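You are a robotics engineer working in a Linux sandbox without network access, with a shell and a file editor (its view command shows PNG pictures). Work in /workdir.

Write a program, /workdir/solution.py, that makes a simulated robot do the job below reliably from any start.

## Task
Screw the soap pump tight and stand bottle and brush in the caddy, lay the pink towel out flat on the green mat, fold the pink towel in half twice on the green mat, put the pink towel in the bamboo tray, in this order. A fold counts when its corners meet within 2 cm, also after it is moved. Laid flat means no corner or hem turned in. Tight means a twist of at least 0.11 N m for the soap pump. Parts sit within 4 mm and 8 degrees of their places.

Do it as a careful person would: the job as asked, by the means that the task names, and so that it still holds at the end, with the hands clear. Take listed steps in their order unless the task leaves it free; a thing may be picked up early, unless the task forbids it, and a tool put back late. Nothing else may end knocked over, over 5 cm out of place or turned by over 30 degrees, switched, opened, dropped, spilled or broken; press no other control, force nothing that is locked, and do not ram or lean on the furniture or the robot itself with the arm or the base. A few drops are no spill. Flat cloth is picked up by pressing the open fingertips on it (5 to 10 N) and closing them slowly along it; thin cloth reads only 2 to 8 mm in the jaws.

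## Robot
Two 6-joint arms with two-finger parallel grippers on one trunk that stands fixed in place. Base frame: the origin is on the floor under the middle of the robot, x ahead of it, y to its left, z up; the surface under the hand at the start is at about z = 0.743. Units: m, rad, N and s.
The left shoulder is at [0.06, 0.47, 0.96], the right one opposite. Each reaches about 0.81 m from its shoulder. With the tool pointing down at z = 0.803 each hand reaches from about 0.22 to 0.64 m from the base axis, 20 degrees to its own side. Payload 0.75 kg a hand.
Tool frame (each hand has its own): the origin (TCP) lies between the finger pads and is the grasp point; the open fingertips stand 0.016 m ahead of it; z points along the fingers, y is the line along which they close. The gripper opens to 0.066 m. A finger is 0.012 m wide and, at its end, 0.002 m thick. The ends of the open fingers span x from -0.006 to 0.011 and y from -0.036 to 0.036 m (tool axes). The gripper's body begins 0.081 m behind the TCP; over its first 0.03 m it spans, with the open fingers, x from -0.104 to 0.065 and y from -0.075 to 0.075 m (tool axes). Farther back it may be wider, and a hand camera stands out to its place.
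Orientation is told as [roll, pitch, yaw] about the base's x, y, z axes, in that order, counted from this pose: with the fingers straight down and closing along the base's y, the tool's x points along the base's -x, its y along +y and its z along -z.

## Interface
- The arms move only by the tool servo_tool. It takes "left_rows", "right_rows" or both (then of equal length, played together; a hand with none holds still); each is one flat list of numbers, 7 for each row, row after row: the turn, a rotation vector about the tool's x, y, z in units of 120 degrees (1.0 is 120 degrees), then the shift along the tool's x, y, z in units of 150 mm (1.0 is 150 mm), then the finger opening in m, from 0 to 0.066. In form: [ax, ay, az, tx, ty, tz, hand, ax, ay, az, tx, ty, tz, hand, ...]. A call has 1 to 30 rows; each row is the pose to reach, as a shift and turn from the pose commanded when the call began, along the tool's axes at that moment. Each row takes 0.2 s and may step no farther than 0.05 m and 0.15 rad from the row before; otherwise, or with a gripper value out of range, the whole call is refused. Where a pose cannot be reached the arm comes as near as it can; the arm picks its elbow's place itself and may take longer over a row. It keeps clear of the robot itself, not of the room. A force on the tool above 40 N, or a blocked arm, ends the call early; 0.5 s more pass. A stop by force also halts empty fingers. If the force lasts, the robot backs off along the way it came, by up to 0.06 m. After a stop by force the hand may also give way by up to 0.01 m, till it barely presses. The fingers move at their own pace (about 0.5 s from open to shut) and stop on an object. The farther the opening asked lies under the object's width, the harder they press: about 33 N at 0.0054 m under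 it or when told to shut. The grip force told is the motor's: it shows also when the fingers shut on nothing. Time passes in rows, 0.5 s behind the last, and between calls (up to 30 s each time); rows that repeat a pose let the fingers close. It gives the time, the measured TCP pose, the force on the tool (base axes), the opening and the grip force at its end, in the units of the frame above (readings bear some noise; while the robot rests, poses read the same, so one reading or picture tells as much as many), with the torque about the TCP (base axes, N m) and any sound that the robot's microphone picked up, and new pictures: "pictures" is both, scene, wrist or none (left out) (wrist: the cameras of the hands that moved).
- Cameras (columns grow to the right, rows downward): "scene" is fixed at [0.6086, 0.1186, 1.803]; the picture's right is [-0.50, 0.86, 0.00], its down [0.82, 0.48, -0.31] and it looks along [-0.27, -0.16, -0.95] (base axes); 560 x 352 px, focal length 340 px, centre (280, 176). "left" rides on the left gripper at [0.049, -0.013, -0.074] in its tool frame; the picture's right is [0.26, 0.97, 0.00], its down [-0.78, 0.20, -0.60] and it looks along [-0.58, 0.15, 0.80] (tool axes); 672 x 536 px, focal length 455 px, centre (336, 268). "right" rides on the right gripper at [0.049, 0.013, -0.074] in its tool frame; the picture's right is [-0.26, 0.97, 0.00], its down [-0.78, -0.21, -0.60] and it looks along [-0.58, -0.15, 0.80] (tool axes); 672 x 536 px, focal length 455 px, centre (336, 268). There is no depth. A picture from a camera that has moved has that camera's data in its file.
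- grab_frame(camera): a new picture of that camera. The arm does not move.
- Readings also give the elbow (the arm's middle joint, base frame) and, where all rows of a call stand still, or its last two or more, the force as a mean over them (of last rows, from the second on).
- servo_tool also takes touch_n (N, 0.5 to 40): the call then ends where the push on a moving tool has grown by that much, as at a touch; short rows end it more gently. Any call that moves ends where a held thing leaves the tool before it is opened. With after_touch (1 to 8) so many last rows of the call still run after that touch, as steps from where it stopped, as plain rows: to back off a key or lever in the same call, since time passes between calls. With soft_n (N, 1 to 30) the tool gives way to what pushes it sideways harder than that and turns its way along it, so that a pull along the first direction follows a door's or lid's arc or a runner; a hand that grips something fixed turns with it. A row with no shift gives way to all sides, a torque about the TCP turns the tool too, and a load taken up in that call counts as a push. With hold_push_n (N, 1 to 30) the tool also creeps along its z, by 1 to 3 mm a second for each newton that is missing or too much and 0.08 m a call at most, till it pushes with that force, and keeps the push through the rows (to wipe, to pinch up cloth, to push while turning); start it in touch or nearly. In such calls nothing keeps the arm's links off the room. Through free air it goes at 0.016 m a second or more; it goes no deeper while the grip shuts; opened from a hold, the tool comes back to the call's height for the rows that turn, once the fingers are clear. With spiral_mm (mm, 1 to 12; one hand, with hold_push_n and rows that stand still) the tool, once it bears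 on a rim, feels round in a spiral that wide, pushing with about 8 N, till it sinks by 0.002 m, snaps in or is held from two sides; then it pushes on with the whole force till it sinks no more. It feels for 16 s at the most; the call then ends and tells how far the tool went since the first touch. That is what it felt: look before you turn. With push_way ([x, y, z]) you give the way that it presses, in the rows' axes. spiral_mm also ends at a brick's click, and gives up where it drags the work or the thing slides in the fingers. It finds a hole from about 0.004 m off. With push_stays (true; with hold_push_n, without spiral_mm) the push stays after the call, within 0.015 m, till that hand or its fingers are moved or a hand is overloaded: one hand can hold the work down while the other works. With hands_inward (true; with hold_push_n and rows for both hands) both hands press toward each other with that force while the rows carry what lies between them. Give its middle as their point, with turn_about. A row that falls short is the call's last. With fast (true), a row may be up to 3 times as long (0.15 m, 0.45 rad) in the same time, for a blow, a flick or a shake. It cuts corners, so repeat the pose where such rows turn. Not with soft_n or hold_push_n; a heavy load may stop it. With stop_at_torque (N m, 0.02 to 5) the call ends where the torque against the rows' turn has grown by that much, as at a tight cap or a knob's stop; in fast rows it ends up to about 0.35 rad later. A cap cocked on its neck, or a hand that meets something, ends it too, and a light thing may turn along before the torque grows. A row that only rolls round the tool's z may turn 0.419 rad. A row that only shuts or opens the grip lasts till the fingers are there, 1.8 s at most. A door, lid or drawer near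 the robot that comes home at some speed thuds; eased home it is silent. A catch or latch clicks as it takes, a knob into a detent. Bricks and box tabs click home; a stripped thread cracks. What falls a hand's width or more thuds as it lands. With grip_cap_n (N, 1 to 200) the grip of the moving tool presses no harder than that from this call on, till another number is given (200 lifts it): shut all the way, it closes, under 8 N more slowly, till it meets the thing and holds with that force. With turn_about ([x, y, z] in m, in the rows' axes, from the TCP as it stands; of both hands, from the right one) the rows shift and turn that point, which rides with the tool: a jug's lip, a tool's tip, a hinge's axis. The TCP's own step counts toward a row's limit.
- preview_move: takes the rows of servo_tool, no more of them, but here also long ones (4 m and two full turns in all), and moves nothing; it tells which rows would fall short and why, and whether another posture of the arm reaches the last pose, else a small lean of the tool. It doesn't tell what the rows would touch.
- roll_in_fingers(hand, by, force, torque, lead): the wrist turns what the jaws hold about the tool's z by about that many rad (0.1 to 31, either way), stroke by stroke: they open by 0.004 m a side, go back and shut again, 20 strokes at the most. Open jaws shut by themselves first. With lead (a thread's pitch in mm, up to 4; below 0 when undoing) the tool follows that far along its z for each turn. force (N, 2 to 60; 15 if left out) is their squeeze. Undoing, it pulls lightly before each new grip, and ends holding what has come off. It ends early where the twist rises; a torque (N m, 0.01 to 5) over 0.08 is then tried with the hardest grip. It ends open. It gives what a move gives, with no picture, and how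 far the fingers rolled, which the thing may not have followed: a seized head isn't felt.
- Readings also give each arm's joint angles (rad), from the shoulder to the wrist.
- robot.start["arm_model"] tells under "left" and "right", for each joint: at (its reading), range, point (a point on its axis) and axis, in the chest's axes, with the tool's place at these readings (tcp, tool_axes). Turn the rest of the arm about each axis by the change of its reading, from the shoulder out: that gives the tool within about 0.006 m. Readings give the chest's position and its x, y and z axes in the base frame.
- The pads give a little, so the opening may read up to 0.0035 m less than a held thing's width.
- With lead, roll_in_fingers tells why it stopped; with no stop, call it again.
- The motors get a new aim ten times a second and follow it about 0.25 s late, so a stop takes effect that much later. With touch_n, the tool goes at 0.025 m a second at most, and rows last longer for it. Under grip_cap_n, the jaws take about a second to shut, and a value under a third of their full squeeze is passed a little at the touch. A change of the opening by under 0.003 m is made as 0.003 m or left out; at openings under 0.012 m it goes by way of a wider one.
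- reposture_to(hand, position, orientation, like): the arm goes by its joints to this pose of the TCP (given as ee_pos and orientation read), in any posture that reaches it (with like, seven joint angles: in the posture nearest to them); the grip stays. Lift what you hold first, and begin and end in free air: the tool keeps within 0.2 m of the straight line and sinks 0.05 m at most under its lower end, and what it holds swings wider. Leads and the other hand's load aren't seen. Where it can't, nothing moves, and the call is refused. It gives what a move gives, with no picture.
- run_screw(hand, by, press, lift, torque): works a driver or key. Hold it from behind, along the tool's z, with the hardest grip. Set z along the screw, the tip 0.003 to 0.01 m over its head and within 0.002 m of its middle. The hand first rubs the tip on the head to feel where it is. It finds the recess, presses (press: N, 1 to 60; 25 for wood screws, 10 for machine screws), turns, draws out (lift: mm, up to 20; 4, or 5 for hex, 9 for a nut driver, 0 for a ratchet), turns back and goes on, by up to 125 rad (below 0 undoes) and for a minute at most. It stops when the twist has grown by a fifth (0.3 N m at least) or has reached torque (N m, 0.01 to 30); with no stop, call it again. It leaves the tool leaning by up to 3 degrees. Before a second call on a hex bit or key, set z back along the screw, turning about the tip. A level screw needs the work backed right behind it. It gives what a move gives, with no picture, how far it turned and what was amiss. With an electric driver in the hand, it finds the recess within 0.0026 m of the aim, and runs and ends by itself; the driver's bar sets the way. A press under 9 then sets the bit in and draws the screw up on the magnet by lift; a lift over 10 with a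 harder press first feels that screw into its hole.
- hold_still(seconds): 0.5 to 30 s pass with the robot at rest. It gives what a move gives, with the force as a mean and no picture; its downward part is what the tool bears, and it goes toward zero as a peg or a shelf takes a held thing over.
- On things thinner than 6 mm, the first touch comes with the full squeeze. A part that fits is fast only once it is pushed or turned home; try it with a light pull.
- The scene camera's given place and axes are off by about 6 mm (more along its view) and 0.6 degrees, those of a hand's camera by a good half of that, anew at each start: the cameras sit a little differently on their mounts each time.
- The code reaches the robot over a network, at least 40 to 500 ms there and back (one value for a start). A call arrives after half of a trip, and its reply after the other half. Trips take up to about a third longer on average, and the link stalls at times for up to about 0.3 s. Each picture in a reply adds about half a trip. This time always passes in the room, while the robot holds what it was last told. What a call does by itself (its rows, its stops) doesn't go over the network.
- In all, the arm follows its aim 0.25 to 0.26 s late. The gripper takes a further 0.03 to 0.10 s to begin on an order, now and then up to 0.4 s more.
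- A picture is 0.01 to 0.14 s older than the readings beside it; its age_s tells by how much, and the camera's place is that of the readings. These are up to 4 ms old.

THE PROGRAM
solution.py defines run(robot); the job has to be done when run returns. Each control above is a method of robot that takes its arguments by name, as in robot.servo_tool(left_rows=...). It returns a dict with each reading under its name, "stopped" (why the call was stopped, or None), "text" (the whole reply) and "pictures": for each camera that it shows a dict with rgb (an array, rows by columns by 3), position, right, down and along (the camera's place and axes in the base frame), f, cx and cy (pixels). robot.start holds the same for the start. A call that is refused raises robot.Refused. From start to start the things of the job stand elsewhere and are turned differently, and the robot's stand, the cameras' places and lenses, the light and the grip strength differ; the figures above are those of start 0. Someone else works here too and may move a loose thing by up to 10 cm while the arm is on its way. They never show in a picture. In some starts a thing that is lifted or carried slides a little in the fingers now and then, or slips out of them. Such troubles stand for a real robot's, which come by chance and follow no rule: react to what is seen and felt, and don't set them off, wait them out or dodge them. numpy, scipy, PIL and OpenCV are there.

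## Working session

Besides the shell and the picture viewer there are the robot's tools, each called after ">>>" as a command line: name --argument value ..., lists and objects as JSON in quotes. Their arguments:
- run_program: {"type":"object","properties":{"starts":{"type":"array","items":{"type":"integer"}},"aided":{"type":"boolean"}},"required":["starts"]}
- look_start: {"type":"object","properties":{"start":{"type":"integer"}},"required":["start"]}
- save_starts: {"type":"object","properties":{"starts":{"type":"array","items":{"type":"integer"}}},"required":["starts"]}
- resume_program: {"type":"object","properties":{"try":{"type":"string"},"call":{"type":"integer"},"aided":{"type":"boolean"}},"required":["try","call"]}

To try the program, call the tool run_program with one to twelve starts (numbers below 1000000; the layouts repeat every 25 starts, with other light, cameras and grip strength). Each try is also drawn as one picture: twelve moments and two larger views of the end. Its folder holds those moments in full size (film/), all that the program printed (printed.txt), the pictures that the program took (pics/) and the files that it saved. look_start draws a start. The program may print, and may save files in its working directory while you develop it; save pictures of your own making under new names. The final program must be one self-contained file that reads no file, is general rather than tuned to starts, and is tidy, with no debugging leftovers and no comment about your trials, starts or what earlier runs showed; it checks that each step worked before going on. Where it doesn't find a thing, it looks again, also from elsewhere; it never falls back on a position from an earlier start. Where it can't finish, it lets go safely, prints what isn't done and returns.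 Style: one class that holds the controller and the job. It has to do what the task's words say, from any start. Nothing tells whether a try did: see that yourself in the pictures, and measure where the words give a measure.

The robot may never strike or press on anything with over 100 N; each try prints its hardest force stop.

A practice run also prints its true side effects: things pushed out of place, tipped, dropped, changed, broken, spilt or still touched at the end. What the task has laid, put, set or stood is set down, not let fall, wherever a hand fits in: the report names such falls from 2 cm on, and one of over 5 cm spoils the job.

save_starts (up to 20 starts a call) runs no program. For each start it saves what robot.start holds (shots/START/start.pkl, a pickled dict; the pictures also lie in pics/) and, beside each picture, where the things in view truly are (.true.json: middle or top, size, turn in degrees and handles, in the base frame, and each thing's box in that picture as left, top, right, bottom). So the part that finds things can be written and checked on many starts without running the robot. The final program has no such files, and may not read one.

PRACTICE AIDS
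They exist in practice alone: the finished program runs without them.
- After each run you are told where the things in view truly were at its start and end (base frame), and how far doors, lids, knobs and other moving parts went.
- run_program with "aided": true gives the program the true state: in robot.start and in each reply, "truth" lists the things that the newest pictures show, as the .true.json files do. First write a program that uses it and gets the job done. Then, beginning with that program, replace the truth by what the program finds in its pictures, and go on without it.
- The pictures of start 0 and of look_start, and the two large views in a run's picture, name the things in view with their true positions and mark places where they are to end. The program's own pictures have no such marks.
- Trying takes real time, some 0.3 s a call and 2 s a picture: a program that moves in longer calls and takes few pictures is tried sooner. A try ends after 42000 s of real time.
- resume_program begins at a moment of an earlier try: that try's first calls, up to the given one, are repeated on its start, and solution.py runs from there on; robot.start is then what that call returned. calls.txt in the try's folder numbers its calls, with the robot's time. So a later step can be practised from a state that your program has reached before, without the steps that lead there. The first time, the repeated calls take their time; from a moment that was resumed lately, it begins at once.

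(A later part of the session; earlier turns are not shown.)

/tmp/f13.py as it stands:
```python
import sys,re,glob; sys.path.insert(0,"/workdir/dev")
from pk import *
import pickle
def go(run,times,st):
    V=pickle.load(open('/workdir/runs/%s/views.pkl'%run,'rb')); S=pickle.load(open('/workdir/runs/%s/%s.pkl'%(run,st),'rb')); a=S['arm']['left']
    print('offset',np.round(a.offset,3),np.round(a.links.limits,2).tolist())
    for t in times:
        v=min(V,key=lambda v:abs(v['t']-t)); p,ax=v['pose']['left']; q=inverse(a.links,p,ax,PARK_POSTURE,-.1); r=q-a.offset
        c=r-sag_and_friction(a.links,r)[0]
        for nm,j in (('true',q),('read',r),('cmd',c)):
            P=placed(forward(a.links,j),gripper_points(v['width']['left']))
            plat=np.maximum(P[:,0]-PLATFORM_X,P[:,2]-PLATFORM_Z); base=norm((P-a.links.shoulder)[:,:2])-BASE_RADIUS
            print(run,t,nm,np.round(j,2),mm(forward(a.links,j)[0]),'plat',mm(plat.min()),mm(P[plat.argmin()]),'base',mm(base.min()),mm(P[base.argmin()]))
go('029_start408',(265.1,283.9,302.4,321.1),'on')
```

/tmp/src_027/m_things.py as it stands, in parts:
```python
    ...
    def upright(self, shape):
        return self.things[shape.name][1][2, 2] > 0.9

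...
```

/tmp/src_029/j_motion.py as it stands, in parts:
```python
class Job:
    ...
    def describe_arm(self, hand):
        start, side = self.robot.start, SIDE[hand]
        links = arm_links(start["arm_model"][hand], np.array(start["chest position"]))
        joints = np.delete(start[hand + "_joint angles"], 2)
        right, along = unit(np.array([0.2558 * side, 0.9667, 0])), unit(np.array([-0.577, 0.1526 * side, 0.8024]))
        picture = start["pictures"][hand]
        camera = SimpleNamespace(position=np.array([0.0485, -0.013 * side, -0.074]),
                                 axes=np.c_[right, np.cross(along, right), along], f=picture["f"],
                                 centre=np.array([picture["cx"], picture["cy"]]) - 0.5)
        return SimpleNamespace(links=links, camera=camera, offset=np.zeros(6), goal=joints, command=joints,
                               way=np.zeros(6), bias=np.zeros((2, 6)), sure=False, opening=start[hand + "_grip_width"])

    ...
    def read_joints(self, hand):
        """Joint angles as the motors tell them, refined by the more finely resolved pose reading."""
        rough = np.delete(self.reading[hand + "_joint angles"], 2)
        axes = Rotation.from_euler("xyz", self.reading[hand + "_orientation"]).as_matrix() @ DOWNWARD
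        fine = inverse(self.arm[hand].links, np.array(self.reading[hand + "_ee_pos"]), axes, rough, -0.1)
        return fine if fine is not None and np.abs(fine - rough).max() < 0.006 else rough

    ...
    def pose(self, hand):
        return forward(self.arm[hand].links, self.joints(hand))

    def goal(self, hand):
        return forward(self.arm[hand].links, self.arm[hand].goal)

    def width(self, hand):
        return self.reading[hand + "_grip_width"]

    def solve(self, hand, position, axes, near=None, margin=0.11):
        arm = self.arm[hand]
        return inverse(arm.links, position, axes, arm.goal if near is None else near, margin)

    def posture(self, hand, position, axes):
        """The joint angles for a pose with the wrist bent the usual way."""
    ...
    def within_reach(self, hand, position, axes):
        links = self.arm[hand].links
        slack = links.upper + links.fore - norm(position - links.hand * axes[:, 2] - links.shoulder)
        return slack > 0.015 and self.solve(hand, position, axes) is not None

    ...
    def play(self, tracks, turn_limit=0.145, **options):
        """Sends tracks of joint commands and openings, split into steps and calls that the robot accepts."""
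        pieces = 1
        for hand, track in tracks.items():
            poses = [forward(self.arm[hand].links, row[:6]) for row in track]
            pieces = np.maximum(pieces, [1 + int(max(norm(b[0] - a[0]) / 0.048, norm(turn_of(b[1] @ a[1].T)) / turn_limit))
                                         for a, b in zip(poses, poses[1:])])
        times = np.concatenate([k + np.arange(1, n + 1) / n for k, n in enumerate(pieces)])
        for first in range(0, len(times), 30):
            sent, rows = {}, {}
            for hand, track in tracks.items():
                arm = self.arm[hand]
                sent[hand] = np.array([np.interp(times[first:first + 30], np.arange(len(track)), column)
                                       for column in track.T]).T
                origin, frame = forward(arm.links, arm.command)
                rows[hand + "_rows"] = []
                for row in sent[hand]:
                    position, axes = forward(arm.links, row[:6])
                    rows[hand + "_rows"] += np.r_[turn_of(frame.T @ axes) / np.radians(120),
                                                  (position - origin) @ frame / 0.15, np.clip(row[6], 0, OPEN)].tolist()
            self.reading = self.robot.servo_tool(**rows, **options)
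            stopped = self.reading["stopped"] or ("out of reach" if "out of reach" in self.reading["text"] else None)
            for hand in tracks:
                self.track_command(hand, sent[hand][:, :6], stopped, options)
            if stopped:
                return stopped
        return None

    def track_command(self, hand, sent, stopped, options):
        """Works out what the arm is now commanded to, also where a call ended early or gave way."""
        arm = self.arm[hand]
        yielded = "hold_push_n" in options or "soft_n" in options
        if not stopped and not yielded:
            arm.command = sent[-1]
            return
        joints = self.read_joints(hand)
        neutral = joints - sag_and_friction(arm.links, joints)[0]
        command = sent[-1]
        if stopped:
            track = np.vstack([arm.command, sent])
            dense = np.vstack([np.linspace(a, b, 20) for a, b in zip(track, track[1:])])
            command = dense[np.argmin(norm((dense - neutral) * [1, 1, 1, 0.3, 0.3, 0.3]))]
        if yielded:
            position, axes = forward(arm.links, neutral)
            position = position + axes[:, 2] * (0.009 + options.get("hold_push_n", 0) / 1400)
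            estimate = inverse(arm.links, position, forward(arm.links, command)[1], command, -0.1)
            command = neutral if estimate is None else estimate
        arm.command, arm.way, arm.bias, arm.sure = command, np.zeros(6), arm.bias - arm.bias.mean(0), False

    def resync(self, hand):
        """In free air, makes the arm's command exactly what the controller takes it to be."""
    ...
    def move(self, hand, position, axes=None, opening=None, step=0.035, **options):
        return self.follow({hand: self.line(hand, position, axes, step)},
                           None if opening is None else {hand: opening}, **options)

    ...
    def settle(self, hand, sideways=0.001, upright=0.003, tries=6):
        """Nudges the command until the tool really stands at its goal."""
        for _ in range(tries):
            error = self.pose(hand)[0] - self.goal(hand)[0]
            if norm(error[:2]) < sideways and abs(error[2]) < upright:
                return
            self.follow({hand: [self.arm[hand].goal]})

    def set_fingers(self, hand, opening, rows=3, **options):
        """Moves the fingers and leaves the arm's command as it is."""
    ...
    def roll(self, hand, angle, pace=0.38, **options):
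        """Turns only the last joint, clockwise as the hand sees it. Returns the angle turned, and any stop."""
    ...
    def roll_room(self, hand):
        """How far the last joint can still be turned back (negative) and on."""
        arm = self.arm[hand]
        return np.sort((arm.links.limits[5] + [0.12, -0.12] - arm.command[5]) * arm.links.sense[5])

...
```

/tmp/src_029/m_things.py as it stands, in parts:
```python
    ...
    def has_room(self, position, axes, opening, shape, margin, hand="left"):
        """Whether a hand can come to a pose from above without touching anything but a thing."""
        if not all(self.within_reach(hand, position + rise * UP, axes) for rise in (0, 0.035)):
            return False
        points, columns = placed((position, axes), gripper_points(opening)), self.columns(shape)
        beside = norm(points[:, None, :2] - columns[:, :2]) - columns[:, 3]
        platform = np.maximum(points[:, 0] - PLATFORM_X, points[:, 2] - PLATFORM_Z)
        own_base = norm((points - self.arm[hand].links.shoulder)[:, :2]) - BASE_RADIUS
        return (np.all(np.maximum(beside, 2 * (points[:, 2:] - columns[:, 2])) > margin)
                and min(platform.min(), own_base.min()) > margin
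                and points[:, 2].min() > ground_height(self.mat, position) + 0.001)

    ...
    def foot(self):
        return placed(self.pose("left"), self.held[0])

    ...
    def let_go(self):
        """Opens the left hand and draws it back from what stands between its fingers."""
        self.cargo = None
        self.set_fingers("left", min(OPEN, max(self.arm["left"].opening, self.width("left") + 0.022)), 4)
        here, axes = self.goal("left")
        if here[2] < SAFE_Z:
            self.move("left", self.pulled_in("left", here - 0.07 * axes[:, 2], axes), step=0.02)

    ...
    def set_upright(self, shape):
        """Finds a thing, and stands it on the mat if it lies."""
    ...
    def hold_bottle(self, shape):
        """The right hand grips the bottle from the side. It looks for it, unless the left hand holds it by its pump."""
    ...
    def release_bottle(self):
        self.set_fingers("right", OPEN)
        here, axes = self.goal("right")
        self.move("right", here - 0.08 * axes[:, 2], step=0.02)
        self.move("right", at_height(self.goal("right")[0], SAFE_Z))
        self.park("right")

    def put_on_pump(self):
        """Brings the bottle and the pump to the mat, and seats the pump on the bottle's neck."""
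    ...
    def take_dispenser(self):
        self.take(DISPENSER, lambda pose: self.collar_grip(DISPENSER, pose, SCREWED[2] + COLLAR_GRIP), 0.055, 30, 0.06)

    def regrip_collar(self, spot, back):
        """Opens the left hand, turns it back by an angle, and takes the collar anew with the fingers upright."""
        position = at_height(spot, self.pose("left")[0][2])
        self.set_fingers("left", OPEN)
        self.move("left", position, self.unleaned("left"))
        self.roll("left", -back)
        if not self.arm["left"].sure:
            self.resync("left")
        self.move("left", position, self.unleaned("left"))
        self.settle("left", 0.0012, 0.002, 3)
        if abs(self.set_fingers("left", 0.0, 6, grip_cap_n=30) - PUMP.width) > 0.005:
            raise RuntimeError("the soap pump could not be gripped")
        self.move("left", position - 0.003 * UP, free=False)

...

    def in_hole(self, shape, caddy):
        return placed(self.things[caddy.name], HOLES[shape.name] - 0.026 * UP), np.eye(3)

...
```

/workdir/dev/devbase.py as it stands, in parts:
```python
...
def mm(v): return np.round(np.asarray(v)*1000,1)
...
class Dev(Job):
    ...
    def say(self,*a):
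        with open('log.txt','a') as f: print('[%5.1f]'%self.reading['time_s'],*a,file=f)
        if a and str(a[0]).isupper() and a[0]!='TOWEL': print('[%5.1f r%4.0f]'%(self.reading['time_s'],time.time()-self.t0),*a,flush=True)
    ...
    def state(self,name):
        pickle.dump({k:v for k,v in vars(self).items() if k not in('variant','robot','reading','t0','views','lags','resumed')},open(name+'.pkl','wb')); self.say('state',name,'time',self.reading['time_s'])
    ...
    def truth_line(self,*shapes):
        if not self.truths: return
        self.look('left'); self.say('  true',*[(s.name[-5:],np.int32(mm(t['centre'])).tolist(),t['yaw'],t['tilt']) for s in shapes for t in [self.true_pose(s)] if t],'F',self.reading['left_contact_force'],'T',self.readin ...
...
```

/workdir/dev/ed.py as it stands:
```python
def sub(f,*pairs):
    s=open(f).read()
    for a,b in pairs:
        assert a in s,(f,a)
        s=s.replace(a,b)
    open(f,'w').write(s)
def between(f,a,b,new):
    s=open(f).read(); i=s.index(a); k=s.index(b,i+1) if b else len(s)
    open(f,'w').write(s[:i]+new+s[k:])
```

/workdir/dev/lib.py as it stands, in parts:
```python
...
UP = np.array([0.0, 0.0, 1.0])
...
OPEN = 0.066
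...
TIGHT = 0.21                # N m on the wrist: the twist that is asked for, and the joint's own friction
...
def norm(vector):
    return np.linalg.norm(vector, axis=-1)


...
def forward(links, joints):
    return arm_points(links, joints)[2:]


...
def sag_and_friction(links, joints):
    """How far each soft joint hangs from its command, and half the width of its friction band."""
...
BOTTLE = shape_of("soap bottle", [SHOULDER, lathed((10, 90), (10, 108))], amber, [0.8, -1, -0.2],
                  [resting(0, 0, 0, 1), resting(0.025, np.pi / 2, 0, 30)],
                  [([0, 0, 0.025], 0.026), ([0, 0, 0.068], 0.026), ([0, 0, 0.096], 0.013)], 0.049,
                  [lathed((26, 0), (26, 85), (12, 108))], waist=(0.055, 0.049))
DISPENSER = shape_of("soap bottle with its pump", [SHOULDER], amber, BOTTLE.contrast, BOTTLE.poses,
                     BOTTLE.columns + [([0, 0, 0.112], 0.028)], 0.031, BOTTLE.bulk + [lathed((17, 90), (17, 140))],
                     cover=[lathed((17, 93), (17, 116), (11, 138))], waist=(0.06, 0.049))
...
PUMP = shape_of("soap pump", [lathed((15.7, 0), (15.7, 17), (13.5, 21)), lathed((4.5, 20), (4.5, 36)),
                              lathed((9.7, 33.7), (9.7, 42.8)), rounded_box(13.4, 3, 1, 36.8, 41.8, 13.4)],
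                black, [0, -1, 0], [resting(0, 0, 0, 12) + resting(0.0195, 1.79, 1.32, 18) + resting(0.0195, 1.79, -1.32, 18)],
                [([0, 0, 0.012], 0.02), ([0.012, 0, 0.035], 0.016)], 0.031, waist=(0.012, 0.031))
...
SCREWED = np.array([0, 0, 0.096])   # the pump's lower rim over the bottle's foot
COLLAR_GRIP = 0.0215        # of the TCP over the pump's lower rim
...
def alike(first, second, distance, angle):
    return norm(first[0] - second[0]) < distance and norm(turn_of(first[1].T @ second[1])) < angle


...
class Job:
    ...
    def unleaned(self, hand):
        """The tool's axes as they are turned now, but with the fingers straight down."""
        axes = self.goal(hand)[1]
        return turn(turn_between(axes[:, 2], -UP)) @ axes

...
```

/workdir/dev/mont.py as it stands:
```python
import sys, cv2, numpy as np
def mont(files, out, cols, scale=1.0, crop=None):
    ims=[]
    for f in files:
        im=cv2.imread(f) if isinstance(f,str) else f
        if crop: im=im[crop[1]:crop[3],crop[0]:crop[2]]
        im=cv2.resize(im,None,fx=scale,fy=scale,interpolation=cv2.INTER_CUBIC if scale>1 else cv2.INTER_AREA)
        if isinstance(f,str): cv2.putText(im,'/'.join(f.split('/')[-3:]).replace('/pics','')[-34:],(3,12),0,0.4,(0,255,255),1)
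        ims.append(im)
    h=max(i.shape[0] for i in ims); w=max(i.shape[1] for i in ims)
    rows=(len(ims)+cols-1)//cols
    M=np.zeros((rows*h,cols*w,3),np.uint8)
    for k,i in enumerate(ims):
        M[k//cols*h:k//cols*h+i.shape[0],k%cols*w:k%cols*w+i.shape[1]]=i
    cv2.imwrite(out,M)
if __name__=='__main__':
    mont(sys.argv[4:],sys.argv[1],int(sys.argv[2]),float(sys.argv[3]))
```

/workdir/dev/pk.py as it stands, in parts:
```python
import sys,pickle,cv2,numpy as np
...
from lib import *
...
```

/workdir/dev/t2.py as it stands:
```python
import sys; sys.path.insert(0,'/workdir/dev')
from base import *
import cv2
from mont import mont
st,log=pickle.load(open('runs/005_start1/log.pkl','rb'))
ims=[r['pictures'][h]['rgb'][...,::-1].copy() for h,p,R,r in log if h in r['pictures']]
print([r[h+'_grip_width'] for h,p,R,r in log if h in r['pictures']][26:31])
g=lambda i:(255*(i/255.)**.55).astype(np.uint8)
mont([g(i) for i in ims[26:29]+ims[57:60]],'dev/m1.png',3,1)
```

```bash
cd /workdir/runs; grep -n -B3 -A3 "out of reach" 028_start318/log.txt | head -24 | cut -c1-200; ls 028_start318/*.pkl; sed -i "s/^go(.*/go('028_start318',(315.1,325.3,344.6),'on')/" /tmp/f13.py; python3 /tmp/f13.py; cat /tmp/t2.py
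```

```text
69-[301.6] TOWEL [[649, -311, 743], [733, -250, 743], [711, -102, 743], [715, -249, 802]] 0.18 0.818 tips [[348, 454, 940], [269, -582, 1067]] [14.4, 65.9]
70-[308.2]   see caddy with the bottle [341.7, 356.1, 738.7] tilt 0 err [-3.3, 0.1, -1.3] q 1.00 
71-[309.9]   see brush [348.4, 456.3, 759.0] tilt 90 err [-2.0, -0.9, -0.0] q 0.00 
72:[315.1] left 4 at [328.1 448.6 826.1] err [ -3.5 -11.5   3.5] F [0.1, 1.4, 1.9] w 54.0 out of reach
73-[315.1]   see brush NONE
74-[320.9]   see brush [348.7, 457.9, 759.0] tilt 90 err [-1.6, 0.2, -0.0] q 0.00 
75:[325.3] left 4 at [326.7 454.1 826.2] err [-5.3 -7.1  3.7] F [1.8, 1.1, 5.5] w 54.0 out of reach
76-[325.3]   see brush NONE
77-[331.6]   see brush [348.8, 458.2, 759.0] tilt 90 err [-1.6, 1.2, -0.0] q 0.00 
78-[335.9]   see brush NONE
79-[340.0]   see brush [349.1, 457.4, 759.0] tilt 90 err [-1.3, 0.4, -0.0] q 0.00 
80:[344.6] left 4 at [329.2 454.2 828.1] err [-3.2 -6.9  5.5] F [1.6, 1.7, 5.6] w 54.0 out of reach
81-[344.6]   see brush NONE
82-[350.4]   see brush [349.1, 458.7, 759.0] tilt 90 err [-1.2, 1.0, -0.0] q 0.00 
83-[354.7]   see brush NONE
--
88-[364.2]   see brush [348.2, 455.8, 759.0] tilt 90 err [-2.1, -1.4, -0.0] q 0.00 
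89-[368.9]   see brush NONE
90-[374.5]   see brush [348.7, 457.9, 759.0] tilt 90 err [-1.6, 0.3, -0.0] q 0.00 
91:[379.2] left 4 at [327.1 453.7 827. ] err [-4.8 -7.5  4.4] F [1.5, 2.1, 5.8] w 54.0 out of reach
92-[379.2]   see brush NONE
93-[385.3]   see brush [348.7, 457.7, 759.0] tilt 90 err [-1.7, 0.7, -0.0] q 0.00 
94:[390.1] left 4 at [324.9 454.4 825.8] err [-7.  -7.   3.2] F [-0.4, 2.2, 4.2] w 54.0 out of reach
95-[390.1]   see brush NONE
028_start318/cal_0.3491_-0.0549_375.4.pkl
028_start318/on.pkl
028_start318/tight.pkl
028_start318/views.pkl
offset [-0.019 -0.006  0.001  0.047  0.025 -0.035] [[-3.05, 3.05], [-1.82, 1.22], [0.03, 3.11], [-3.05, 3.05], [-1.83, 2.2], [-3.05, 3.05]]
028_start318 315.1 true [ 0.06 -0.1   2.72  0.42  0.06 -0.22] [328.1 448.6 826.1] plat 51.4 [226.4 517.8 862. ] base 49.4 [207.1 495.6 908.5]
028_start318 315.1 read [ 0.08 -0.09  2.72  0.37  0.04 -0.19] [331.6 445.6 826.8] plat 55.9 [230.9 516.7 861.7] base 52.2 [212.2 469.6 909.9]
028_start318 315.1 cmd [ 0.08 -0.1   2.71  0.37  0.04 -0.19] [334.2 445.4 830. ] plat 58.1 [233.1 516.5 863.7] base 53.7 [213.7 469.4 911.7]
028_start318 325.3 true [ 0.05 -0.11  2.73  0.12  0.05  0.06] [326.7 454.1 826.2] plat 49.7 [224.7 522.2 863. ] base 47.8 [207.8 474.2 911. ]
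028_start318 325.3 read [ 0.07 -0.1   2.73  0.08  0.02  0.09] [330.7 449.6 827.2] plat 54.7 [229.7 520.3 862.4] base 50.5 [210.5 472.3 909.7]
028_start318 325.3 cmd [ 0.07 -0.11  2.72  0.08  0.02  0.09] [333.2 449.5 830.4] plat 56.8 [231.8 520.1 864.3] base 52.1 [212.  472.2 911.4]
028_start318 344.6 true [ 0.05 -0.11  2.72  0.18  0.07  0.02] [329.2 454.2 828.1] plat 51.5 [226.5 521.5 864.6] base 50.2 [207.4 498.5 910.8]
028_start318 344.6 read [ 0.07 -0.1   2.71  0.13  0.04  0.05] [333.1 450.1 829. ] plat 56.4 [231.4 519.8 864.1] base 53.0 [213.  472.  911.8]
028_start318 344.6 cmd [ 0.07 -0.11  2.71  0.13  0.04  0.05] [335.6 449.9 832.3] plat 58.6 [233.6 519.6 866.1] base 54.6 [214.5 471.9 913.6]
import sys,json,glob,time,traceback; sys.path.insert(0,'/workdir/dev')
from mock import *
lib.fit_outline=lambda v,s,p,*a,**k:(p,1)
class M2(Mock):
    def notice(s,v,sh,track=0):
        if sh is PUMP and s.things[PUMP.name][1][2,2]>.9: s.things[PUMP.name]=(at_height(s.things[PUMP.name][0],MAT_Z),about_z(heading(s.things[PUMP.name][1][:,0])))
        return True
    def seen(s,*a): pass
    def truth_line(s,*a): pass
    def pose(s,h): return s.goal(h)
    def width(s,h): return (.049 if h=='right' else s.w) if s.arm[h].opening==0 else s.arm[h].opening
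    def close_on(s,sh,*a): s.w=sh.width; s.o.append('%s %d/%d'%(sh.name[-4:],np.degrees(np.arccos(-a[1][2,2])),np.degrees(s.spin('left')))); return super().close_on(sh,*a)
    def drawn(s,*a): return False
    def resync(s,h): pass
    def recover(s): pass
    def trouble(s,e): raise e
    def roll(s,h,a,*p,**o):
        s.arm[h].command=s.arm[h].goal.copy(); s.n+=1
        if s.n>3: return .1,'tight'
        s.arm[h].goal=s.arm[h].goal+np.r_[np.zeros(5),a*s.arm[h].links.sense[5]]; return a,None
    def twist(s): return .3*(s.n>3)
    def roll_room(s,h): s.arm[h].command=s.arm[h].goal.copy(); return super().roll_room(h)
for st in range(25):
    T={t['name']:t for t in json.load(open(glob.glob(f'/workdir/shots/{st}/pics/*scene*.true.json')[0]))['things']}
    if any(n not in T for n in('soap pump','soap bottle','nail brush','stone caddy')): continue
    j=M2((*T['green mat']['top'][:2],0)); j.loud=st==int(sys.argv[1]); t0=time.time(); j.reading={'right_contact_force':0}; j.o=[]; j.n=0
    P=lambda n:at_height(T[n]['centre'],.74)
    R=about_z(np.radians(T['soap pump']['yaw']-49))@about_y(1.79)@about_z(1.32)
    j.things={'caddy':(P('stone caddy'),about_z(np.radians(T['stone caddy']['yaw']+90))),'soap bottle':(P('soap bottle'),np.eye(3)),'brush':(P('nail brush'),np.eye(3)),'soap pump':(at_height(np.array(T['soap pump']['centre'])-R@[.0055,0,.0215],.7595),R)}
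    try:
        j.fill_caddy()
        print(st,'ok t=%.0f cpu %.1f'%(j.t,time.time()-t0),j.o,'maxstep %.2f'%np.abs(np.diff(j.trail['left'],axis=0)).max())
    except Failure as e:
        print(st,'FAIL',e,[f.name for f in traceback.extract_tb(e.__traceback__)],j.o)
```

```bash
cd /workdir/dev; cat ed.py; python3 - <<'E'
import sys; sys.path.insert(0,'.')
from ed import *
between('src/m_things.py','    def regrip_collar(','    def in_hole(','''    def regrip_collar(self, collar, back):
        """Opens the left hand, turns it back by an angle, and takes the collar anew with the fingers upright."""
        self.set_fingers("left", OPEN)
        self.move("left", collar, self.unleaned("left"))
        self.roll("left", -back)
        if not self.arm["left"].sure:
            self.resync("left")
        self.move("left", collar, self.unleaned("left"))
        self.settle("left", 0.0012, 0.002, 3)
        if abs(self.set_fingers("left", 0.0, 6, grip_cap_n=30) - PUMP.width) > 0.005:
            raise RuntimeError("the soap pump could not be gripped")
        self.move("left", collar - 0.003 * UP, free=False)

    def twist(self):
        """The torque with which the pump's collar resists being turned on."""
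        if not -0.005 < self.width("left") - PUMP.width < 0.002:
            raise RuntimeError("the fingers are not on the soap pump's collar")
        axes = forward(self.arm["left"].links, self.read_joints("left"))[1]
        self.say("twist %.2f" % (-axes[:, 2] @ self.reading["left_ft_torque"]), mm(self.pose("left")[0]), mm(self.width("left")), "room %.2f" % self.roll_room("left")[1], (self.reading["stopped"] or "")[:70]); self.truth_line(PUMP, BOTTLE)
        return -axes[:, 2] @ self.reading["left_ft_torque"]

    def tighten(self, collar):
        """Screws the seated pump tight: in long strokes while it runs freely, then in small steps until it resists.

        The hand goes back by half turns, which keep the nozzle between its fingers."""
        if norm(self.goal("left")[1][:2, 2]) > 0.05:
            self.regrip_collar(collar, 0.0)
        free_steps, last = 0, 0.0
        for _ in range(50):
            if self.roll_room("left")[1] < 0.15 + 0.5 * (free_steps > 0):
                self.regrip_collar(collar, np.pi)
                free_steps = min(free_steps, 0)
            if free_steps > 0:
                stopped = self.roll("left", self.roll_room("left")[1] - 0.6, 0.2, stop_at_torque=0.12)[1]
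                free_steps = -3 if stopped else 0
            else:
                self.roll("left", 0.15)
            twist = self.twist()
            if min(twist, last) > TIGHT or (twist > 2 * TIGHT and last > TIGHT / 2):
                return
            free_steps, last = free_steps + (twist < TIGHT / 2), twist
        raise RuntimeError("the soap pump does not get tight")

    def screw_on_pump(self):
        if DISPENSER.name in self.things:
            self.set_upright(DISPENSER)
            self.take_dispenser()
            self.cargo = None
            self.hold_bottle(DISPENSER)
            rim = self.foot() + SCREWED + 0.004 * UP
        else:
            self.put_on_pump()
            self.cargo = None
            rim = self.foot() - 0.002 * UP
        self.state("on")
        self.tighten(rim + COLLAR_GRIP * UP)
        self.let_go()
        self.release_bottle()

''')
sub('src/m_things.py',('''        if not all(self.within_reach(hand, position + rise * UP, axes) for rise in (0, 0.035)):
            return False
''','''        if (not all(self.within_reach(hand, position + rise * UP, axes) for rise in (0, 0.035))
                or abs(self.solve(hand, position, axes)[4]) < 0.15
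                or any(alike((position, axes), pose, 0.08, 0.2) for pose in self.arm[hand].refused)):
            return False
'''),('''                and min(platform.min(), own_base.min()) > margin
''','''                and min(platform.min(), own_base.min()) > margin
'''))
sub('src/j_motion.py',('''bias=np.zeros((2, 6)), sure=False, opening=start[hand + "_grip_width"])''','''bias=np.zeros((2, 6)), sure=False, refused=[],
                               opening=start[hand + "_grip_width"])'''),
('''            arm = self.arm[hand]
            if stopped or "hold_push_n"''','''            arm = self.arm[hand]
            if stopped == "out of reach":
                arm.refused.append(self.goal(hand))
            if stopped or "hold_push_n"'''))
E
grep -n "hold_push_n\|soft_n" src/*.py; grep -h "grip soap pump\|sunk" ../runs/029_start40[0-7]/log.txt | head -30; grep -h -B8 "state on" ../runs/029_start40[0-4]/log.txt | grep "see soap pump" | cut -c1-150
```

```text
def sub(f,*pairs):
    s=open(f).read()
    for a,b in pairs:
        assert a in s,(f,a)
        s=s.replace(a,b)
    open(f,'w').write(s)
def between(f,a,b,new):
    s=open(f).read(); i=s.index(a); k=s.index(b,i+1) if b else len(s)
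    open(f,'w').write(s[:i]+new+s[k:])
src/j_motion.py:125:            if stopped or "hold_push_n" in options or "soft_n" in options:
src/j_motion.py:163:        yielded = "hold_push_n" in options or "soft_n" in options
src/j_motion.py:176:            position = position + axes[:, 2] * (0.009 + options.get("hold_push_n", 0) / 1400)
src/j_motion.py:239:        if "hold_push_n" in options:
[ 75.8] grip soap pump 31.4 [13.6 -0.4  0.4]
[ 97.8] grip soap pump 30.9 [13.1 -0.7 13.4]
[127.5] grip soap pump 31.4 [-0.4  2.2 24.2]
[158.8] sunk [0.2 1.1 3.5]
[270.3] sunk [-2.4  1.2 24.5]
[321.5] sunk [-1.   1.6 18.1]
[ 81.3] grip soap pump 30.7 [14.3 -1.4  6.7]
[112.2] grip soap pump 31.0 [13.5 -0.2 12.5]
[141.6] grip soap pump 31.3 [ 0.7 -0.7 20.5]
[167.4] sunk [0.3 1.1 4. ]
[276.3] sunk [-1.9  0.9 23.8]
[313.9] sunk [-1.   2.1 19.1]
[ 92.0] grip soap pump 30.7 [13.5  0.5  3.1]
[117.7] grip soap pump 31.1 [13.4  0.8 13.3]
[148.4] grip soap pump 31.1 [ 0.5 -0.7 19.9]
[180.6] sunk [0.9 1.5 3.9]
[306.6] sunk [-2.6  1.5 23.5]
[357.1] sunk [-0.8  1.9 18.3]
[ 76.5] grip soap pump 30.9 [13.9 -1.5  4.9]
[ 98.9] grip soap pump 30.9 [13.   0.5 13.1]
[137.8] grip soap pump 30.9 [ 2.4  0.3 19.6]
[167.8] sunk [0.2 0.9 4.8]
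[ 69.4] grip soap pump 30.7 [15.1 -0.2  3.4]
[ 92.3] grip soap pump 31.0 [13.   0.1 13.2]
[120.1] grip soap pump 31.4 [-0.2 -0.7 22.9]
[149.3] sunk [0.1 0.9 4.6]
[254.3] sunk [-1.1 -0.8 27.2]
[309.8] sunk [-1.1 -1.2 19.3]
[ 72.2] grip soap pump 30.7 [15.   0.8  5.5]
[ 94.4] grip soap pump 30.9 [14.2  0.5 12.6]
[148.6]   see soap pump [310.7, 29.6, 865.0] tilt 0 err [-3.7, -1.1, 2.5] q 0.96 moved [-0.2, 0.1, 0.2]
[158.8]   see soap pump [309.2, 32.5, 846.9] tilt 0 err [-4.2, -0.2, 2.4] q 0.92 moved [0.4, -0.1, -0.2]
[161.4]   see soap pump [311.9, 25.5, 865.6] tilt 1 err [-3.6, 2.7, 3.1] q 0.99 moved [-0.1, 0.1, 0.1]
[167.4]   see soap pump [311.5, 27.8, 846.6] tilt 1 err [-3.0, 2.0, 2.2] q 1.00 moved [0.1, -0.0, 0.2]
[171.0]   see soap pump [310.9, 28.7, 864.9] tilt 0 err [3.4, 1.7, 3.4] q 0.97 moved [0.3, -0.1, -0.2]
[180.6]   see soap pump [310.9, 29.6, 846.7] tilt 0 err [3.5, 1.8, 2.2] q 0.99 moved [0.1, 0.1, 0.0]
[161.4]   see soap pump [311.0, 29.4, 865.1] tilt 0 err [-2.7, 3.2, 0.6] q 0.98 moved [0.1, -0.0, -0.0]
[167.8]   see soap pump [311.4, 29.6, 845.0] tilt 0 err [-3.4, 2.6, 0.5] q 1.00 moved [0.5, -0.1, -0.2]
[141.4]   see soap pump [308.2, 31.0, 863.7] tilt 0 err [-2.1, -5.0, 2.2] q 0.97 moved [0.1, 0.0, -0.0]
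[149.3]   see soap pump [309.6, 31.6, 845.2] tilt 0 err [-0.8, -5.3, 0.7] q 0.97 moved [-0.2, 0.2, 0.2]
```

```bash
cd /workdir/dev; python3 - <<'E'
import sys; sys.path.insert(0,'.')
from ed import *
sub('src/m_things.py',('''                and min(platform.min(), own_base.min()) > margin
''','''                and platform.min() > 0.012 + margin / 2 and own_base.min() > margin
'''))
sub('src/j_motion.py',('''if stopped or "hold_push_n" in options or "soft_n" in options:''','if stopped:'),
('''        if "hold_push_n" in options:
            arm.goal = self.joints(hand)
''',''),
('self.track_command(hand, sent[hand][:, :6], stopped, options)','self.track_command(hand, sent[hand][:, :6], stopped)'))
between('src/j_motion.py','    def track_command(','    def resync(','''    def track_command(self, hand, sent, stopped):
        """Works out what the arm is now commanded to, also where a call ended early."""
        arm = self.arm[hand]
        if not stopped:
            arm.command = sent[-1]
            return
        joints = self.read_joints(hand)
        neutral = joints - sag_and_friction(arm.links, joints)[0]
        track = np.vstack([arm.command, sent])
        dense = np.vstack([np.linspace(a, b, 20) for a, b in zip(track, track[1:])])
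        arm.command = dense[np.argmin(norm((dense - neutral) * [1, 1, 1, 0.3, 0.3, 0.3]))]
        arm.way, arm.bias, arm.sure = np.zeros(6), arm.bias - arm.bias.mean(0), False

''')
E
./build.sh all2; cat mock.py | head -40; python3 /tmp/t2.py 99 2>&1 | cut -c1-200
```

```text
built all2 Fri Jan 1 09:41:23 UTC 2027
"""kinematic dry run: perfect arms, no pictures"""
import sys,pickle; sys.path.insert(0,'/workdir/dev')
import lib; from lib import *
np.set_printoptions(precision=3,suppress=True,linewidth=170)
lib.mm=mm=lambda v: np.round(np.asarray(v)*1000,1)
class Mock(Job):
    def __init__(s,mat=(.38,-.005,0)):
        super().__init__(SimpleNamespace(start=pickle.load(open('/workdir/shots/0/start.pkl','rb')))); s.mat=np.array(mat); s.t=0; s.variant=0; s.loud=True
        for h in HANDS: s.arm[h].goal=PARK_POSTURE.copy(); s.arm[h].sure=True
        s.trail={h:[] for h in HANDS}
    def say(s,*a):
        if s.loud: print('[%.1f]'%s.t,*a)
    def tw(s): return {'own_corners':[s.on_mat(x,y-.02) for x in(-.14,.14) for y in (-.215,.215)]}
    def state(s,n): pass
    def mark(s,n): pass
    def joints(s,h): return s.arm[h].goal
    def pose(s,h): p,R=s.goal(h); return p+.005*UP,R
    def read_joints(s,h): return s.arm[h].goal
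    def width(s,h): return max(s.arm[h].opening,.003)
    def play(s,tracks,**o): s.t+=.2*len(next(iter(tracks.values())))+.7
    def follow(s,paths,openings=None,free=True,**o):
        n=max(map(len,paths.values())); s.t+=.2*n+.7
        for h,p in paths.items():
            p=np.array([s.arm[h].goal]+list(p)); s.trail[h]+=list(p); s.arm[h].goal=p[-1]
            if openings and h in openings: s.arm[h].opening=float(np.ravel(openings[h])[-1])
            P,R=s.goal(h); s.say(h,len(p)-1,'tip',mm(P+R@FINGERTIP),'lean %.0f'%np.degrees(np.arccos(-R[2,2])),'q',p[-1],'maxstep %.2f'%np.abs(np.diff(p,axis=0)).max())
    def look(s,name):
        s.t+=.4
        v=s.hand_view(name,s.joints(name)) if name!='scene' else SimpleNamespace(name=name)
        v.n=0; return v
/workdir/dev/mock.py:26: RuntimeWarning: invalid value encountered in arccos
  P,R=s.goal(h); s.say(h,len(p)-1,'tip',mm(P+R@FINGERTIP),'lean %.0f'%np.degrees(np.arccos(-R[2,2])),'q',p[-1],'maxstep %.2f'%np.abs(np.diff(p,axis=0)).max())
0 ok t=214 cpu 0.6 ['ttle 0/0', 'pump 0/18', 'pump 38/0', 'pump 0/76', 'pump 0/10', 'rush 19/-131'] maxstep 3.14
1 ok t=222 cpu 0.4 ['ttle 7/0', 'pump 0/165', 'pump 38/0', 'pump 0/76', 'pump 0/15', 'rush 7/-16'] maxstep 3.14
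2 ok t=212 cpu 0.4 ['ttle 0/0', 'pump 0/-71', 'pump 38/0', 'pump 0/76', 'pump 0/21', 'rush 11/-84'] maxstep 3.14
3 ok t=222 cpu 0.5 ['ttle 4/0', 'pump 0/-126', 'pump 38/0', 'pump 0/76', 'pump 0/13', 'rush 15/-141'] maxstep 3.14
4 ok t=213 cpu 0.4 ['ttle 0/0', 'pump 0/-76', 'pump 38/0', 'pump 0/76', 'pump 0/26', 'rush 11/0'] maxstep 3.14
5 ok t=210 cpu 0.3 ['ttle 0/0', 'pump 0/37', 'pump 38/0', 'pump 0/76', 'pump 0/14', 'rush 7/0'] maxstep 3.14
6 ok t=244 cpu 0.5 ['ttle 0/0', 'pump 0/2', 'pump 0/36', 'pump 38/0', 'pump 0/76', 'pump 0/16', 'rush 7/0'] maxstep 3.14
7 ok t=216 cpu 0.4 ['ttle 0/0', 'pump 7/-117', 'pump 38/0', 'pump 0/76', 'pump 0/12', 'rush 7/0'] maxstep 3.14
8 ok t=209 cpu 1.5 ['ttle 0/0', 'pump 11/49', 'pump 38/0', 'pump 0/76', 'pump 0/15', 'rush 4/0'] maxstep 3.14
9 ok t=215 cpu 0.4 ['ttle 0/0', 'pump 0/93', 'pump 38/0', 'pump 0/76', 'pump 0/15', 'rush 7/0'] maxstep 3.14
10 ok t=214 cpu 1.0 ['ttle 7/0', 'pump 0/-49', 'pump 38/0', 'pump 0/76', 'pump 0/18', 'rush 11/-89'] maxstep 3.14
11 ok t=213 cpu 0.4 ['ttle 0/0', 'pump 0/-105', 'pump 38/0', 'pump 0/76', 'pump 0/22', 'rush 7/0'] maxstep 3.14
12 ok t=215 cpu 0.4 ['ttle 7/0', 'pump 7/40', 'pump 38/0', 'pump 0/76', 'pump 0/16', 'rush 7/0'] maxstep 3.14
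13 ok t=217 cpu 0.4 ['ttle 0/0', 'pump 0/-152', 'pump 38/0', 'pump 0/76', 'pump 0/17', 'rush 7/0'] maxstep 3.14
14 ok t=214 cpu 0.4 ['ttle 27/0', 'pump 0/-93', 'pump 38/0', 'pump 0/76', 'pump 0/14', 'rush 7/-17'] maxstep 3.14
15 ok t=213 cpu 0.4 ['ttle 0/0', 'pump 0/28', 'pump 38/0', 'pump 0/76', 'pump 0/16', 'rush 7/-124'] maxstep 3.14
16 ok t=217 cpu 0.5 ['ttle 0/0', 'pump 0/-64', 'pump 38/0', 'pump 0/76', 'pump 0/21', 'rush 15/0'] maxstep 3.14
17 ok t=208 cpu 0.3 ['ttle 0/0', 'pump 0/7', 'pump 38/0', 'pump 0/76', 'pump 0/9', 'rush 7/17'] maxstep 3.14
18 ok t=213 cpu 0.4 ['ttle 24/0', 'pump 0/-91', 'pump 38/0', 'pump 0/76', 'pump 0/19', 'rush 11/-35'] maxstep 3.14
19 ok t=220 cpu 0.4 ['ttle 0/0', 'pump 11/53', 'pump 38/0', 'pump 0/76', 'pump 0/12', 'rush 11/-126'] maxstep 3.14
20 ok t=211 cpu 0.4 ['ttle 0/0', 'pump 0/-48', 'pump 38/0', 'pump 0/76', 'pump 0/13', 'rush 7/0'] maxstep 3.14
21 ok t=209 cpu 0.9 ['ttle 0/0', 'pump 0/-59', 'pump 38/0', 'pump 0/76', 'pump 0/11', 'rush 7/-50'] maxstep 3.14
22 ok t=212 cpu 0.4 ['ttle 0/0', 'pump 0/9', 'pump 38/0', 'pump 0/76', 'pump 0/15', 'rush 7/0'] maxstep 3.14
23 ok t=225 cpu 1.0 ['ttle 0/0', 'pump 0/127', 'pump 38/0', 'pump 0/76', 'pump 0/16', 'rush 11/-126'] maxstep 3.14
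24 ok t=218 cpu 0.4 ['ttle 0/0', 'pump 7/-169', 'pump 38/0', 'pump 0/76', 'pump 0/20', 'rush 7/0'] maxstep 3.14
```

```bash
cd /workdir/runs; for s in 400 401 402 403; do echo == $s; awk '/FILLED|FAILED/{f=1} f' 029_start$s/log.txt | grep -E "\] (sheet|heap|length|flap|FLAT|FOLD|TRAY|RETRY|REOPEN|SUCCESS|TIMEUP)" | sed -E 's/np.True_/T/g; s/np.False_/F/g; s/True/T/g; s/False/F/g; s/ +/ /g; s/RuntimeError//; s/\[.put_towel_away., .put_towel_away., /[/' | cut -c1-150 | awk '/length/{printf "%s L%s/%s",(p?"":$1), $3,$5; p=1; next} {if(p)print ""; p=0; print}'; done
```

```text
== 400
[329.2] sheet [ 591.1 -281.3 743. ] [157.5 254.1] area 0.212 [1.9 1.51 1.43 1.19] [F, F] F
[332.4] heap 0 [ 582.8 -180. 0. ]
[369.2] L405/3.7 L445/2.1 L442/2.2 L471/0.5 L467/2.6 L416/4.2 L494/1.8
[543.0] flap left [314.7 64. 0. ] [ 0.9643 -0.2647 -0. ]
[569.4] sheet [290.4 46.5 743. ] [207.9 499.2] area 0.448 [1.17 1.98 0.98 1.05] [F, F] F
[573.4] heap 0 [ 279.6 -214.7 0. ]
[574.7] heap 1 [340. 178. 0.]
[609.6] L394/3.0 L435/3.8 L442/2.4 L451/6.6 L476/2.1 L469/2.6
[767.1] flap left [308.7 56. 0. ] [ 0.8989 -0.4382 -0. ]
[794.2] sheet [296.7 54.8 743. ] [218.9 501.7] area 0.515 [1.12 2.36 0.93 1.13] [F, F] F
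[798.2] heap 0 [ 278.6 -210.1 0. ]
[799.4] heap 1 [344. 188. 0.]
[841.9] L400/3.8 L444/2.2 L433/2.9 L443/3.5 L406/2.6 L456/2.9
[997.8] flap left [292. 48. 0.] [ 0.9912 -0.1325 -0. ]
[1024.1] sheet [387.6 -3.8 743. ] [294.6 438.3] area 0.612 [0.98 1.78 1.09 1.51] [F, F] F
[1029.1] heap 0 [ 307.7 -164.9 0. ]
[1042.2] heap 1 [ 314. -142. 0.]
[1077.3] L370/2.9 L473/2.2
[1123.0] flap right [ 348.7 -134.7 0. ] [ 0.956 0.2934 -0. ]
[1149.3] sheet [389. -46.6 743. ] [302.8 441. ] area 1.013 [2.09 1.75 1.76 1.77] [F, T] F
[1180.4] sheet [394.1 -21.2 743. ] [302.3 440. ] area 1.012 [1.81 1.71 1.65 1.65] [T, T] T
[1180.4] FLAT 1.0 1
[1204.8] FOLD1 [[3, -2, 5], [0, -1, 14]]
[1226.5] FOLD2 71.8 [[0, 0, 0], [0, 1, 10], [8, 61, 40], [11, 71, 31]]
[1226.5] TIMEUP
== 401
[322.6] sheet [ 681.1 -250.4 743. ] [153.9 245.3] area 0.206 [1.77 1.75 1.76 1.52] [F, F] F
[326.3] heap 0 [ 686.7 -146.8 0. ]
[366.7] L475/1.3 L405/3.2 L460/2.6
[437.9] flap right [ 300. -132. 0.] [ 0.9867 0.1627 -0. ]
[463.4] sheet [387.2 -43.6 743. ] [301.7 436. ] area 0.987 [2.08 1.59 1.69 2.04] [F, F] F
[467.8] heap 0 [ 310.2 -213.5 0. ]
[512.2] L424/6.6 L446/2.2 L470/2.8
[582.4] flap right [ 364. -134. 0.] [ 0.925 0.3801 -0. ]
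[609.6] sheet [393.1 -33.9 743. ] [303.6 436.4] area 1.007 [1.79 1.69 1.65 1.74] [T, T] T
[609.6] FLAT 1.0 -1
[634.0] FOLD1 [[9, -4, 21], [0, 11, 16]]
[670.4] FOLD2 13.4 [[0, 0, 0], [-3, 13, 6], [3, 1, 17], [-2, 12, 21]]
[675.9] sheet [312. 49. 743.] [163.6 222.2] area 0.267 [1.79 1.7 1.77 1.78] [F, F] F
[786.1] sheet [ 303.4 -268. 743. ] [180.8 433. ] area 0.365 [2.63 1.8 1.04 1.5 ] [F, F] F
[786.1] TRAY 437.4 [[0, 0, 0], [-225, 97, 3], [-213, 382, 8], [-200, 358, 28]]
[786.1] RETRY ('the towel does not lie folded within the tray') ['stow', 'stow', 'check_stowed']
[795.3] sheet [ 302.6 -269.2 743. ] [181.7 433.8] area 0.368 [2.65 1.8 1.05 1.5 ] [F, F] F
[800.6] heap 0 [301.6 -58.1 0. ]
[839.9] L467/2.8 L466/2.8
[884.9] flap right [ 302. -126. 0.] [ 0.988 0.1545 -0. ]
[910.8] sheet [384.4 -40.5 743. ] [300.8 440.9] area 1.005 [1.83 1.7 1.69 1.76] [T, T] T
[941.4] sheet [393.4 -18.1 743. ] [303.7 437.9] area 1.005 [1.78 1.74 1.64 1.61] [T, T] T
[941.4] FLAT 0.98 1
[966.5] FOLD1 [[8, -2, 12], [-2, 4, 15]]
[1003.4] FOLD2 23.9 [[0, 0, 0], [-3, 5, 10], [10, -15, 18], [2, 5, 22]]
[1003.4] RETRY ('the corners of the folded towel lie 23 mm apart') ['fold_across', 'fold_across']
[1015.6] sheet [318. 44. 743.] [163.6 232.3] area 0.272 [1.78 1.65 1.82 1.77] [F, F] F
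[1020.8] heap 0 [285.8 -32. 0. ]
[1063.4] L366/3.7 L381/2.8 L486/2.8
[1135.8] flap right [330.7 17.3 0. ] [ 0.9181 -0.3964 -0. ]
[1149.4] RETRY ('the towel slipped from the fingers') ['spread_and_fold', 'spread_towel', 'shake_out', 'lay_out', 'lay_down', 'carry_cloth']
[1163.3] sheet [489.3 121.2 743. ] [249.3 272.8] area 0.363 [1.8 1.72 2.21 1.66] [F, F] F
[1168.8] heap 0 [344. 101.3 0. ]
[1202.8] L370/1.8 L431/1.2 L461/2.8
[1275.8] flap right [ 300. -130. 0.] [ 0.9797 0.2005 -0. ]
[1289.0] TIMEUP
== 402
[366.9] sheet [ 618.3 -247.9 743. ] [160.6 244.1] area 0.209 [1.7 1.42 1.52 1.18] [F, F] F
[371.3] heap 0 [ 616.5 -147.5 0. ]
[415.3] L466/3.0 L467/1.9
[464.6] flap right [ 350.7 -144. 0. ] [ 0.9019 0.4319 -0. ]
[494.9] sheet [382.8 -38.2 743. ] [304.2 439.3] area 1.010 [1.77 1.62 1.71 1.74] [T, T] T
[494.9] FLAT 0.98 -1
[522.4] FOLD1 [[-3, -5, 14], [-10, 4, 5]]
[563.8] FOLD2 13.3 [[0, 0, 0], [-11, 4, 1], [-6, -5, 16], [-3, 8, 25]]
[570.3] sheet [290.1 46.3 743. ] [162.5 228.3] area 0.275 [1.69 1.71 1.82 1.76] [F, F] F
[688.2] TRAY 20.2 [[0, 0, 0], [0, -11, 10], [6, -1, 20], [-3, 9, 27]]
[688.2] RETRY ('the corners of the folded towel have shifted') ['stow', 'stow', 'check_stowed']
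[700.8] sheet [ 371. -385.1 743. ] [216.3 157.1] area 0.248 [1.76 1.74 1.56 1.79] [F, F] F
[706.7] heap 0 [ 458.7 -432.7 0. ]
[751.3] L210/8.9 L188/3.7 L392/3.3 L331/2.6 L467/2.2 L454/2.2
[928.5] flap left [322. 60. 0.] [ 0.9863 -0.1649 -0. ]
[957.5] sheet [388.2 -8.4 743. ] [308.5 428.2] area 0.956 [0.98 1.7 1.74 1.68] [F, T] F
[991.2] sheet [397.2 -23.6 743. ] [300.5 438.3] area 0.998 [1.68 1.73 1.61 1.6 ] [T, T] T
[991.2] FLAT 0.98 1
[1018.8] FOLD1 [[6, -3, 19], [1, 2, 15]]
[1060.4] FOLD2 14.8 [[0, 0, 0], [0, 4, 6], [2, -6, 13], [-5, 7, 27]]
[1066.9] sheet [317.9 42. 743. ] [167.4 228.3] area 0.279 [1.91 1.6 1.73 1.82] [F, F] F
[1182.1] sheet [ 363.1 -380.1 743. ] [219.9 166.6] area 0.254 [1.65 1.77 1.77 1.91] [F, F] F
[1182.1] TRAY 17.8 [[0, 0, 0], [-3, 1, 6], [12, 6, 10], [1, -8, 15]]
[1182.1] SUCCESS
[1182.1] RETRY ('again') ['put_towel_away']
== 403
[351.0] sheet [ 634.8 -257.6 743. ] [153. 225.1] area 0.189 [1.54 1.57 2.11 1.26] [F, F] F
[354.1] heap 0 [ 620.2 -169.7 0. ]
[386.0] L510/2.7
[395.4] RETRY ('the towel slipped from the fingers') ['spread_and_fold', 'spread_towel', 'shake_out', 'lay_down', 'carry_cloth']
[409.2] sheet [364.3 140.6 743. ] [332.9 181.4] area 0.331 [2.02 2.5 2.19 1.65] [F, F] F
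[414.2] heap 0 [517.5 100.9 0. ]
[453.6] L430/2.7 L472/2.4
[496.9] flap right [320.7 -90. 0. ] [ 0.9947 0.1024 -0. ]
[521.7] sheet [403.4 -43.9 743. ] [288.6 409.3] area 0.489 [1.63 0.96 1.46 1.06] [F, F] F
[525.3] heap 0 [326.5 128.7 0. ]
[559.8] L452/3.7 L446/2.4 L467/2.4
[626.3] flap right [298. -96. 0.] [ 0.997 0.0778 -0. ]
[651.3] sheet [404.6 -38.7 743. ] [285. 415.3] area 0.461 [1.46 0.86 1.32 0.92] [F, F] F
[654.8] heap 0 [321.8 116.7 0. ]
[691.7] L449/3.4 L451/2.7 L455/2.0
[758.8] flap right [ 323.3 -104. 0. ] [ 0.9962 0.0868 -0. ]
[783.6] sheet [316.9 -89.4 743. ] [247.3 483.1] area 0.512 [1.96 2.62 1.32 0.97] [F, F] F
[787.1] heap 0 [321.7 146. 0. ]
[788.2] heap 1 [ 384. -186. 0.]
[824.6] L377/3.4 L444/2.0 L455/1.4
[895.8] flap right [ 361.3 -102.7 0. ] [ 0.9588 0.2841 -0. ]
[920.8] sheet [387.3 -34.4 743. ] [298.1 423.7] area 0.874 [1.74 1.16 1.74 1.7 ] [F, T] F
[949.5] sheet [414. -26.8 743. ] [264.2 427.4] area 0.839 [1.76 1.7 1.53 1.47] [T, T] F
[974.0] RETRY ('the towel does not come to lie flat') ['spread_and_fold', 'spread_towel']
[986.9] sheet [409.7 -24.8 743. ] [290.9 428.9] area 0.937 [1.71 1.55 1.75 1.75] [T, T] F
[1015.6] sheet [407.7 -19.3 743. ] [291.5 428.7] area 0.932 [1.73 1.67 1.53 1.69] [T, T] F
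[1043.8] sheet [412.1 -27.7 743. ] [293.5 431.6] area 0.940 [1.72 1.51 1.74 1.76] [T, T] F
[1073.2] sheet [407. -21. 743.] [290.9 428.3] area 0.931 [1.7 1.69 1.5 1.69] [T, T] F
[1101.6] sheet [414.7 -23.7 743. ] [297.6 432. ] area 0.929 [1.62 1.5 1.74 1.71] [T, T] F
[1130.2] sheet [405. -22. 743.] [290.9 430.3] area 0.934 [1.73 1.74 1.54 1.63] [T, T] F
[1154.6] RETRY ('the towel does not come to lie flat') ['spread_and_fold', 'spread_towel']
[1167.6] sheet [417. -27. 743.] [299. 432.3] area 0.915 [1.57 1.44 1.72 1.74] [T, T] F
[1196.5] sheet [408. -14. 743.] [288.9 430.3] area 0.928 [1.72 1.74 1.57 1.61] [T, T] F
[1213.4] TIMEUP
```

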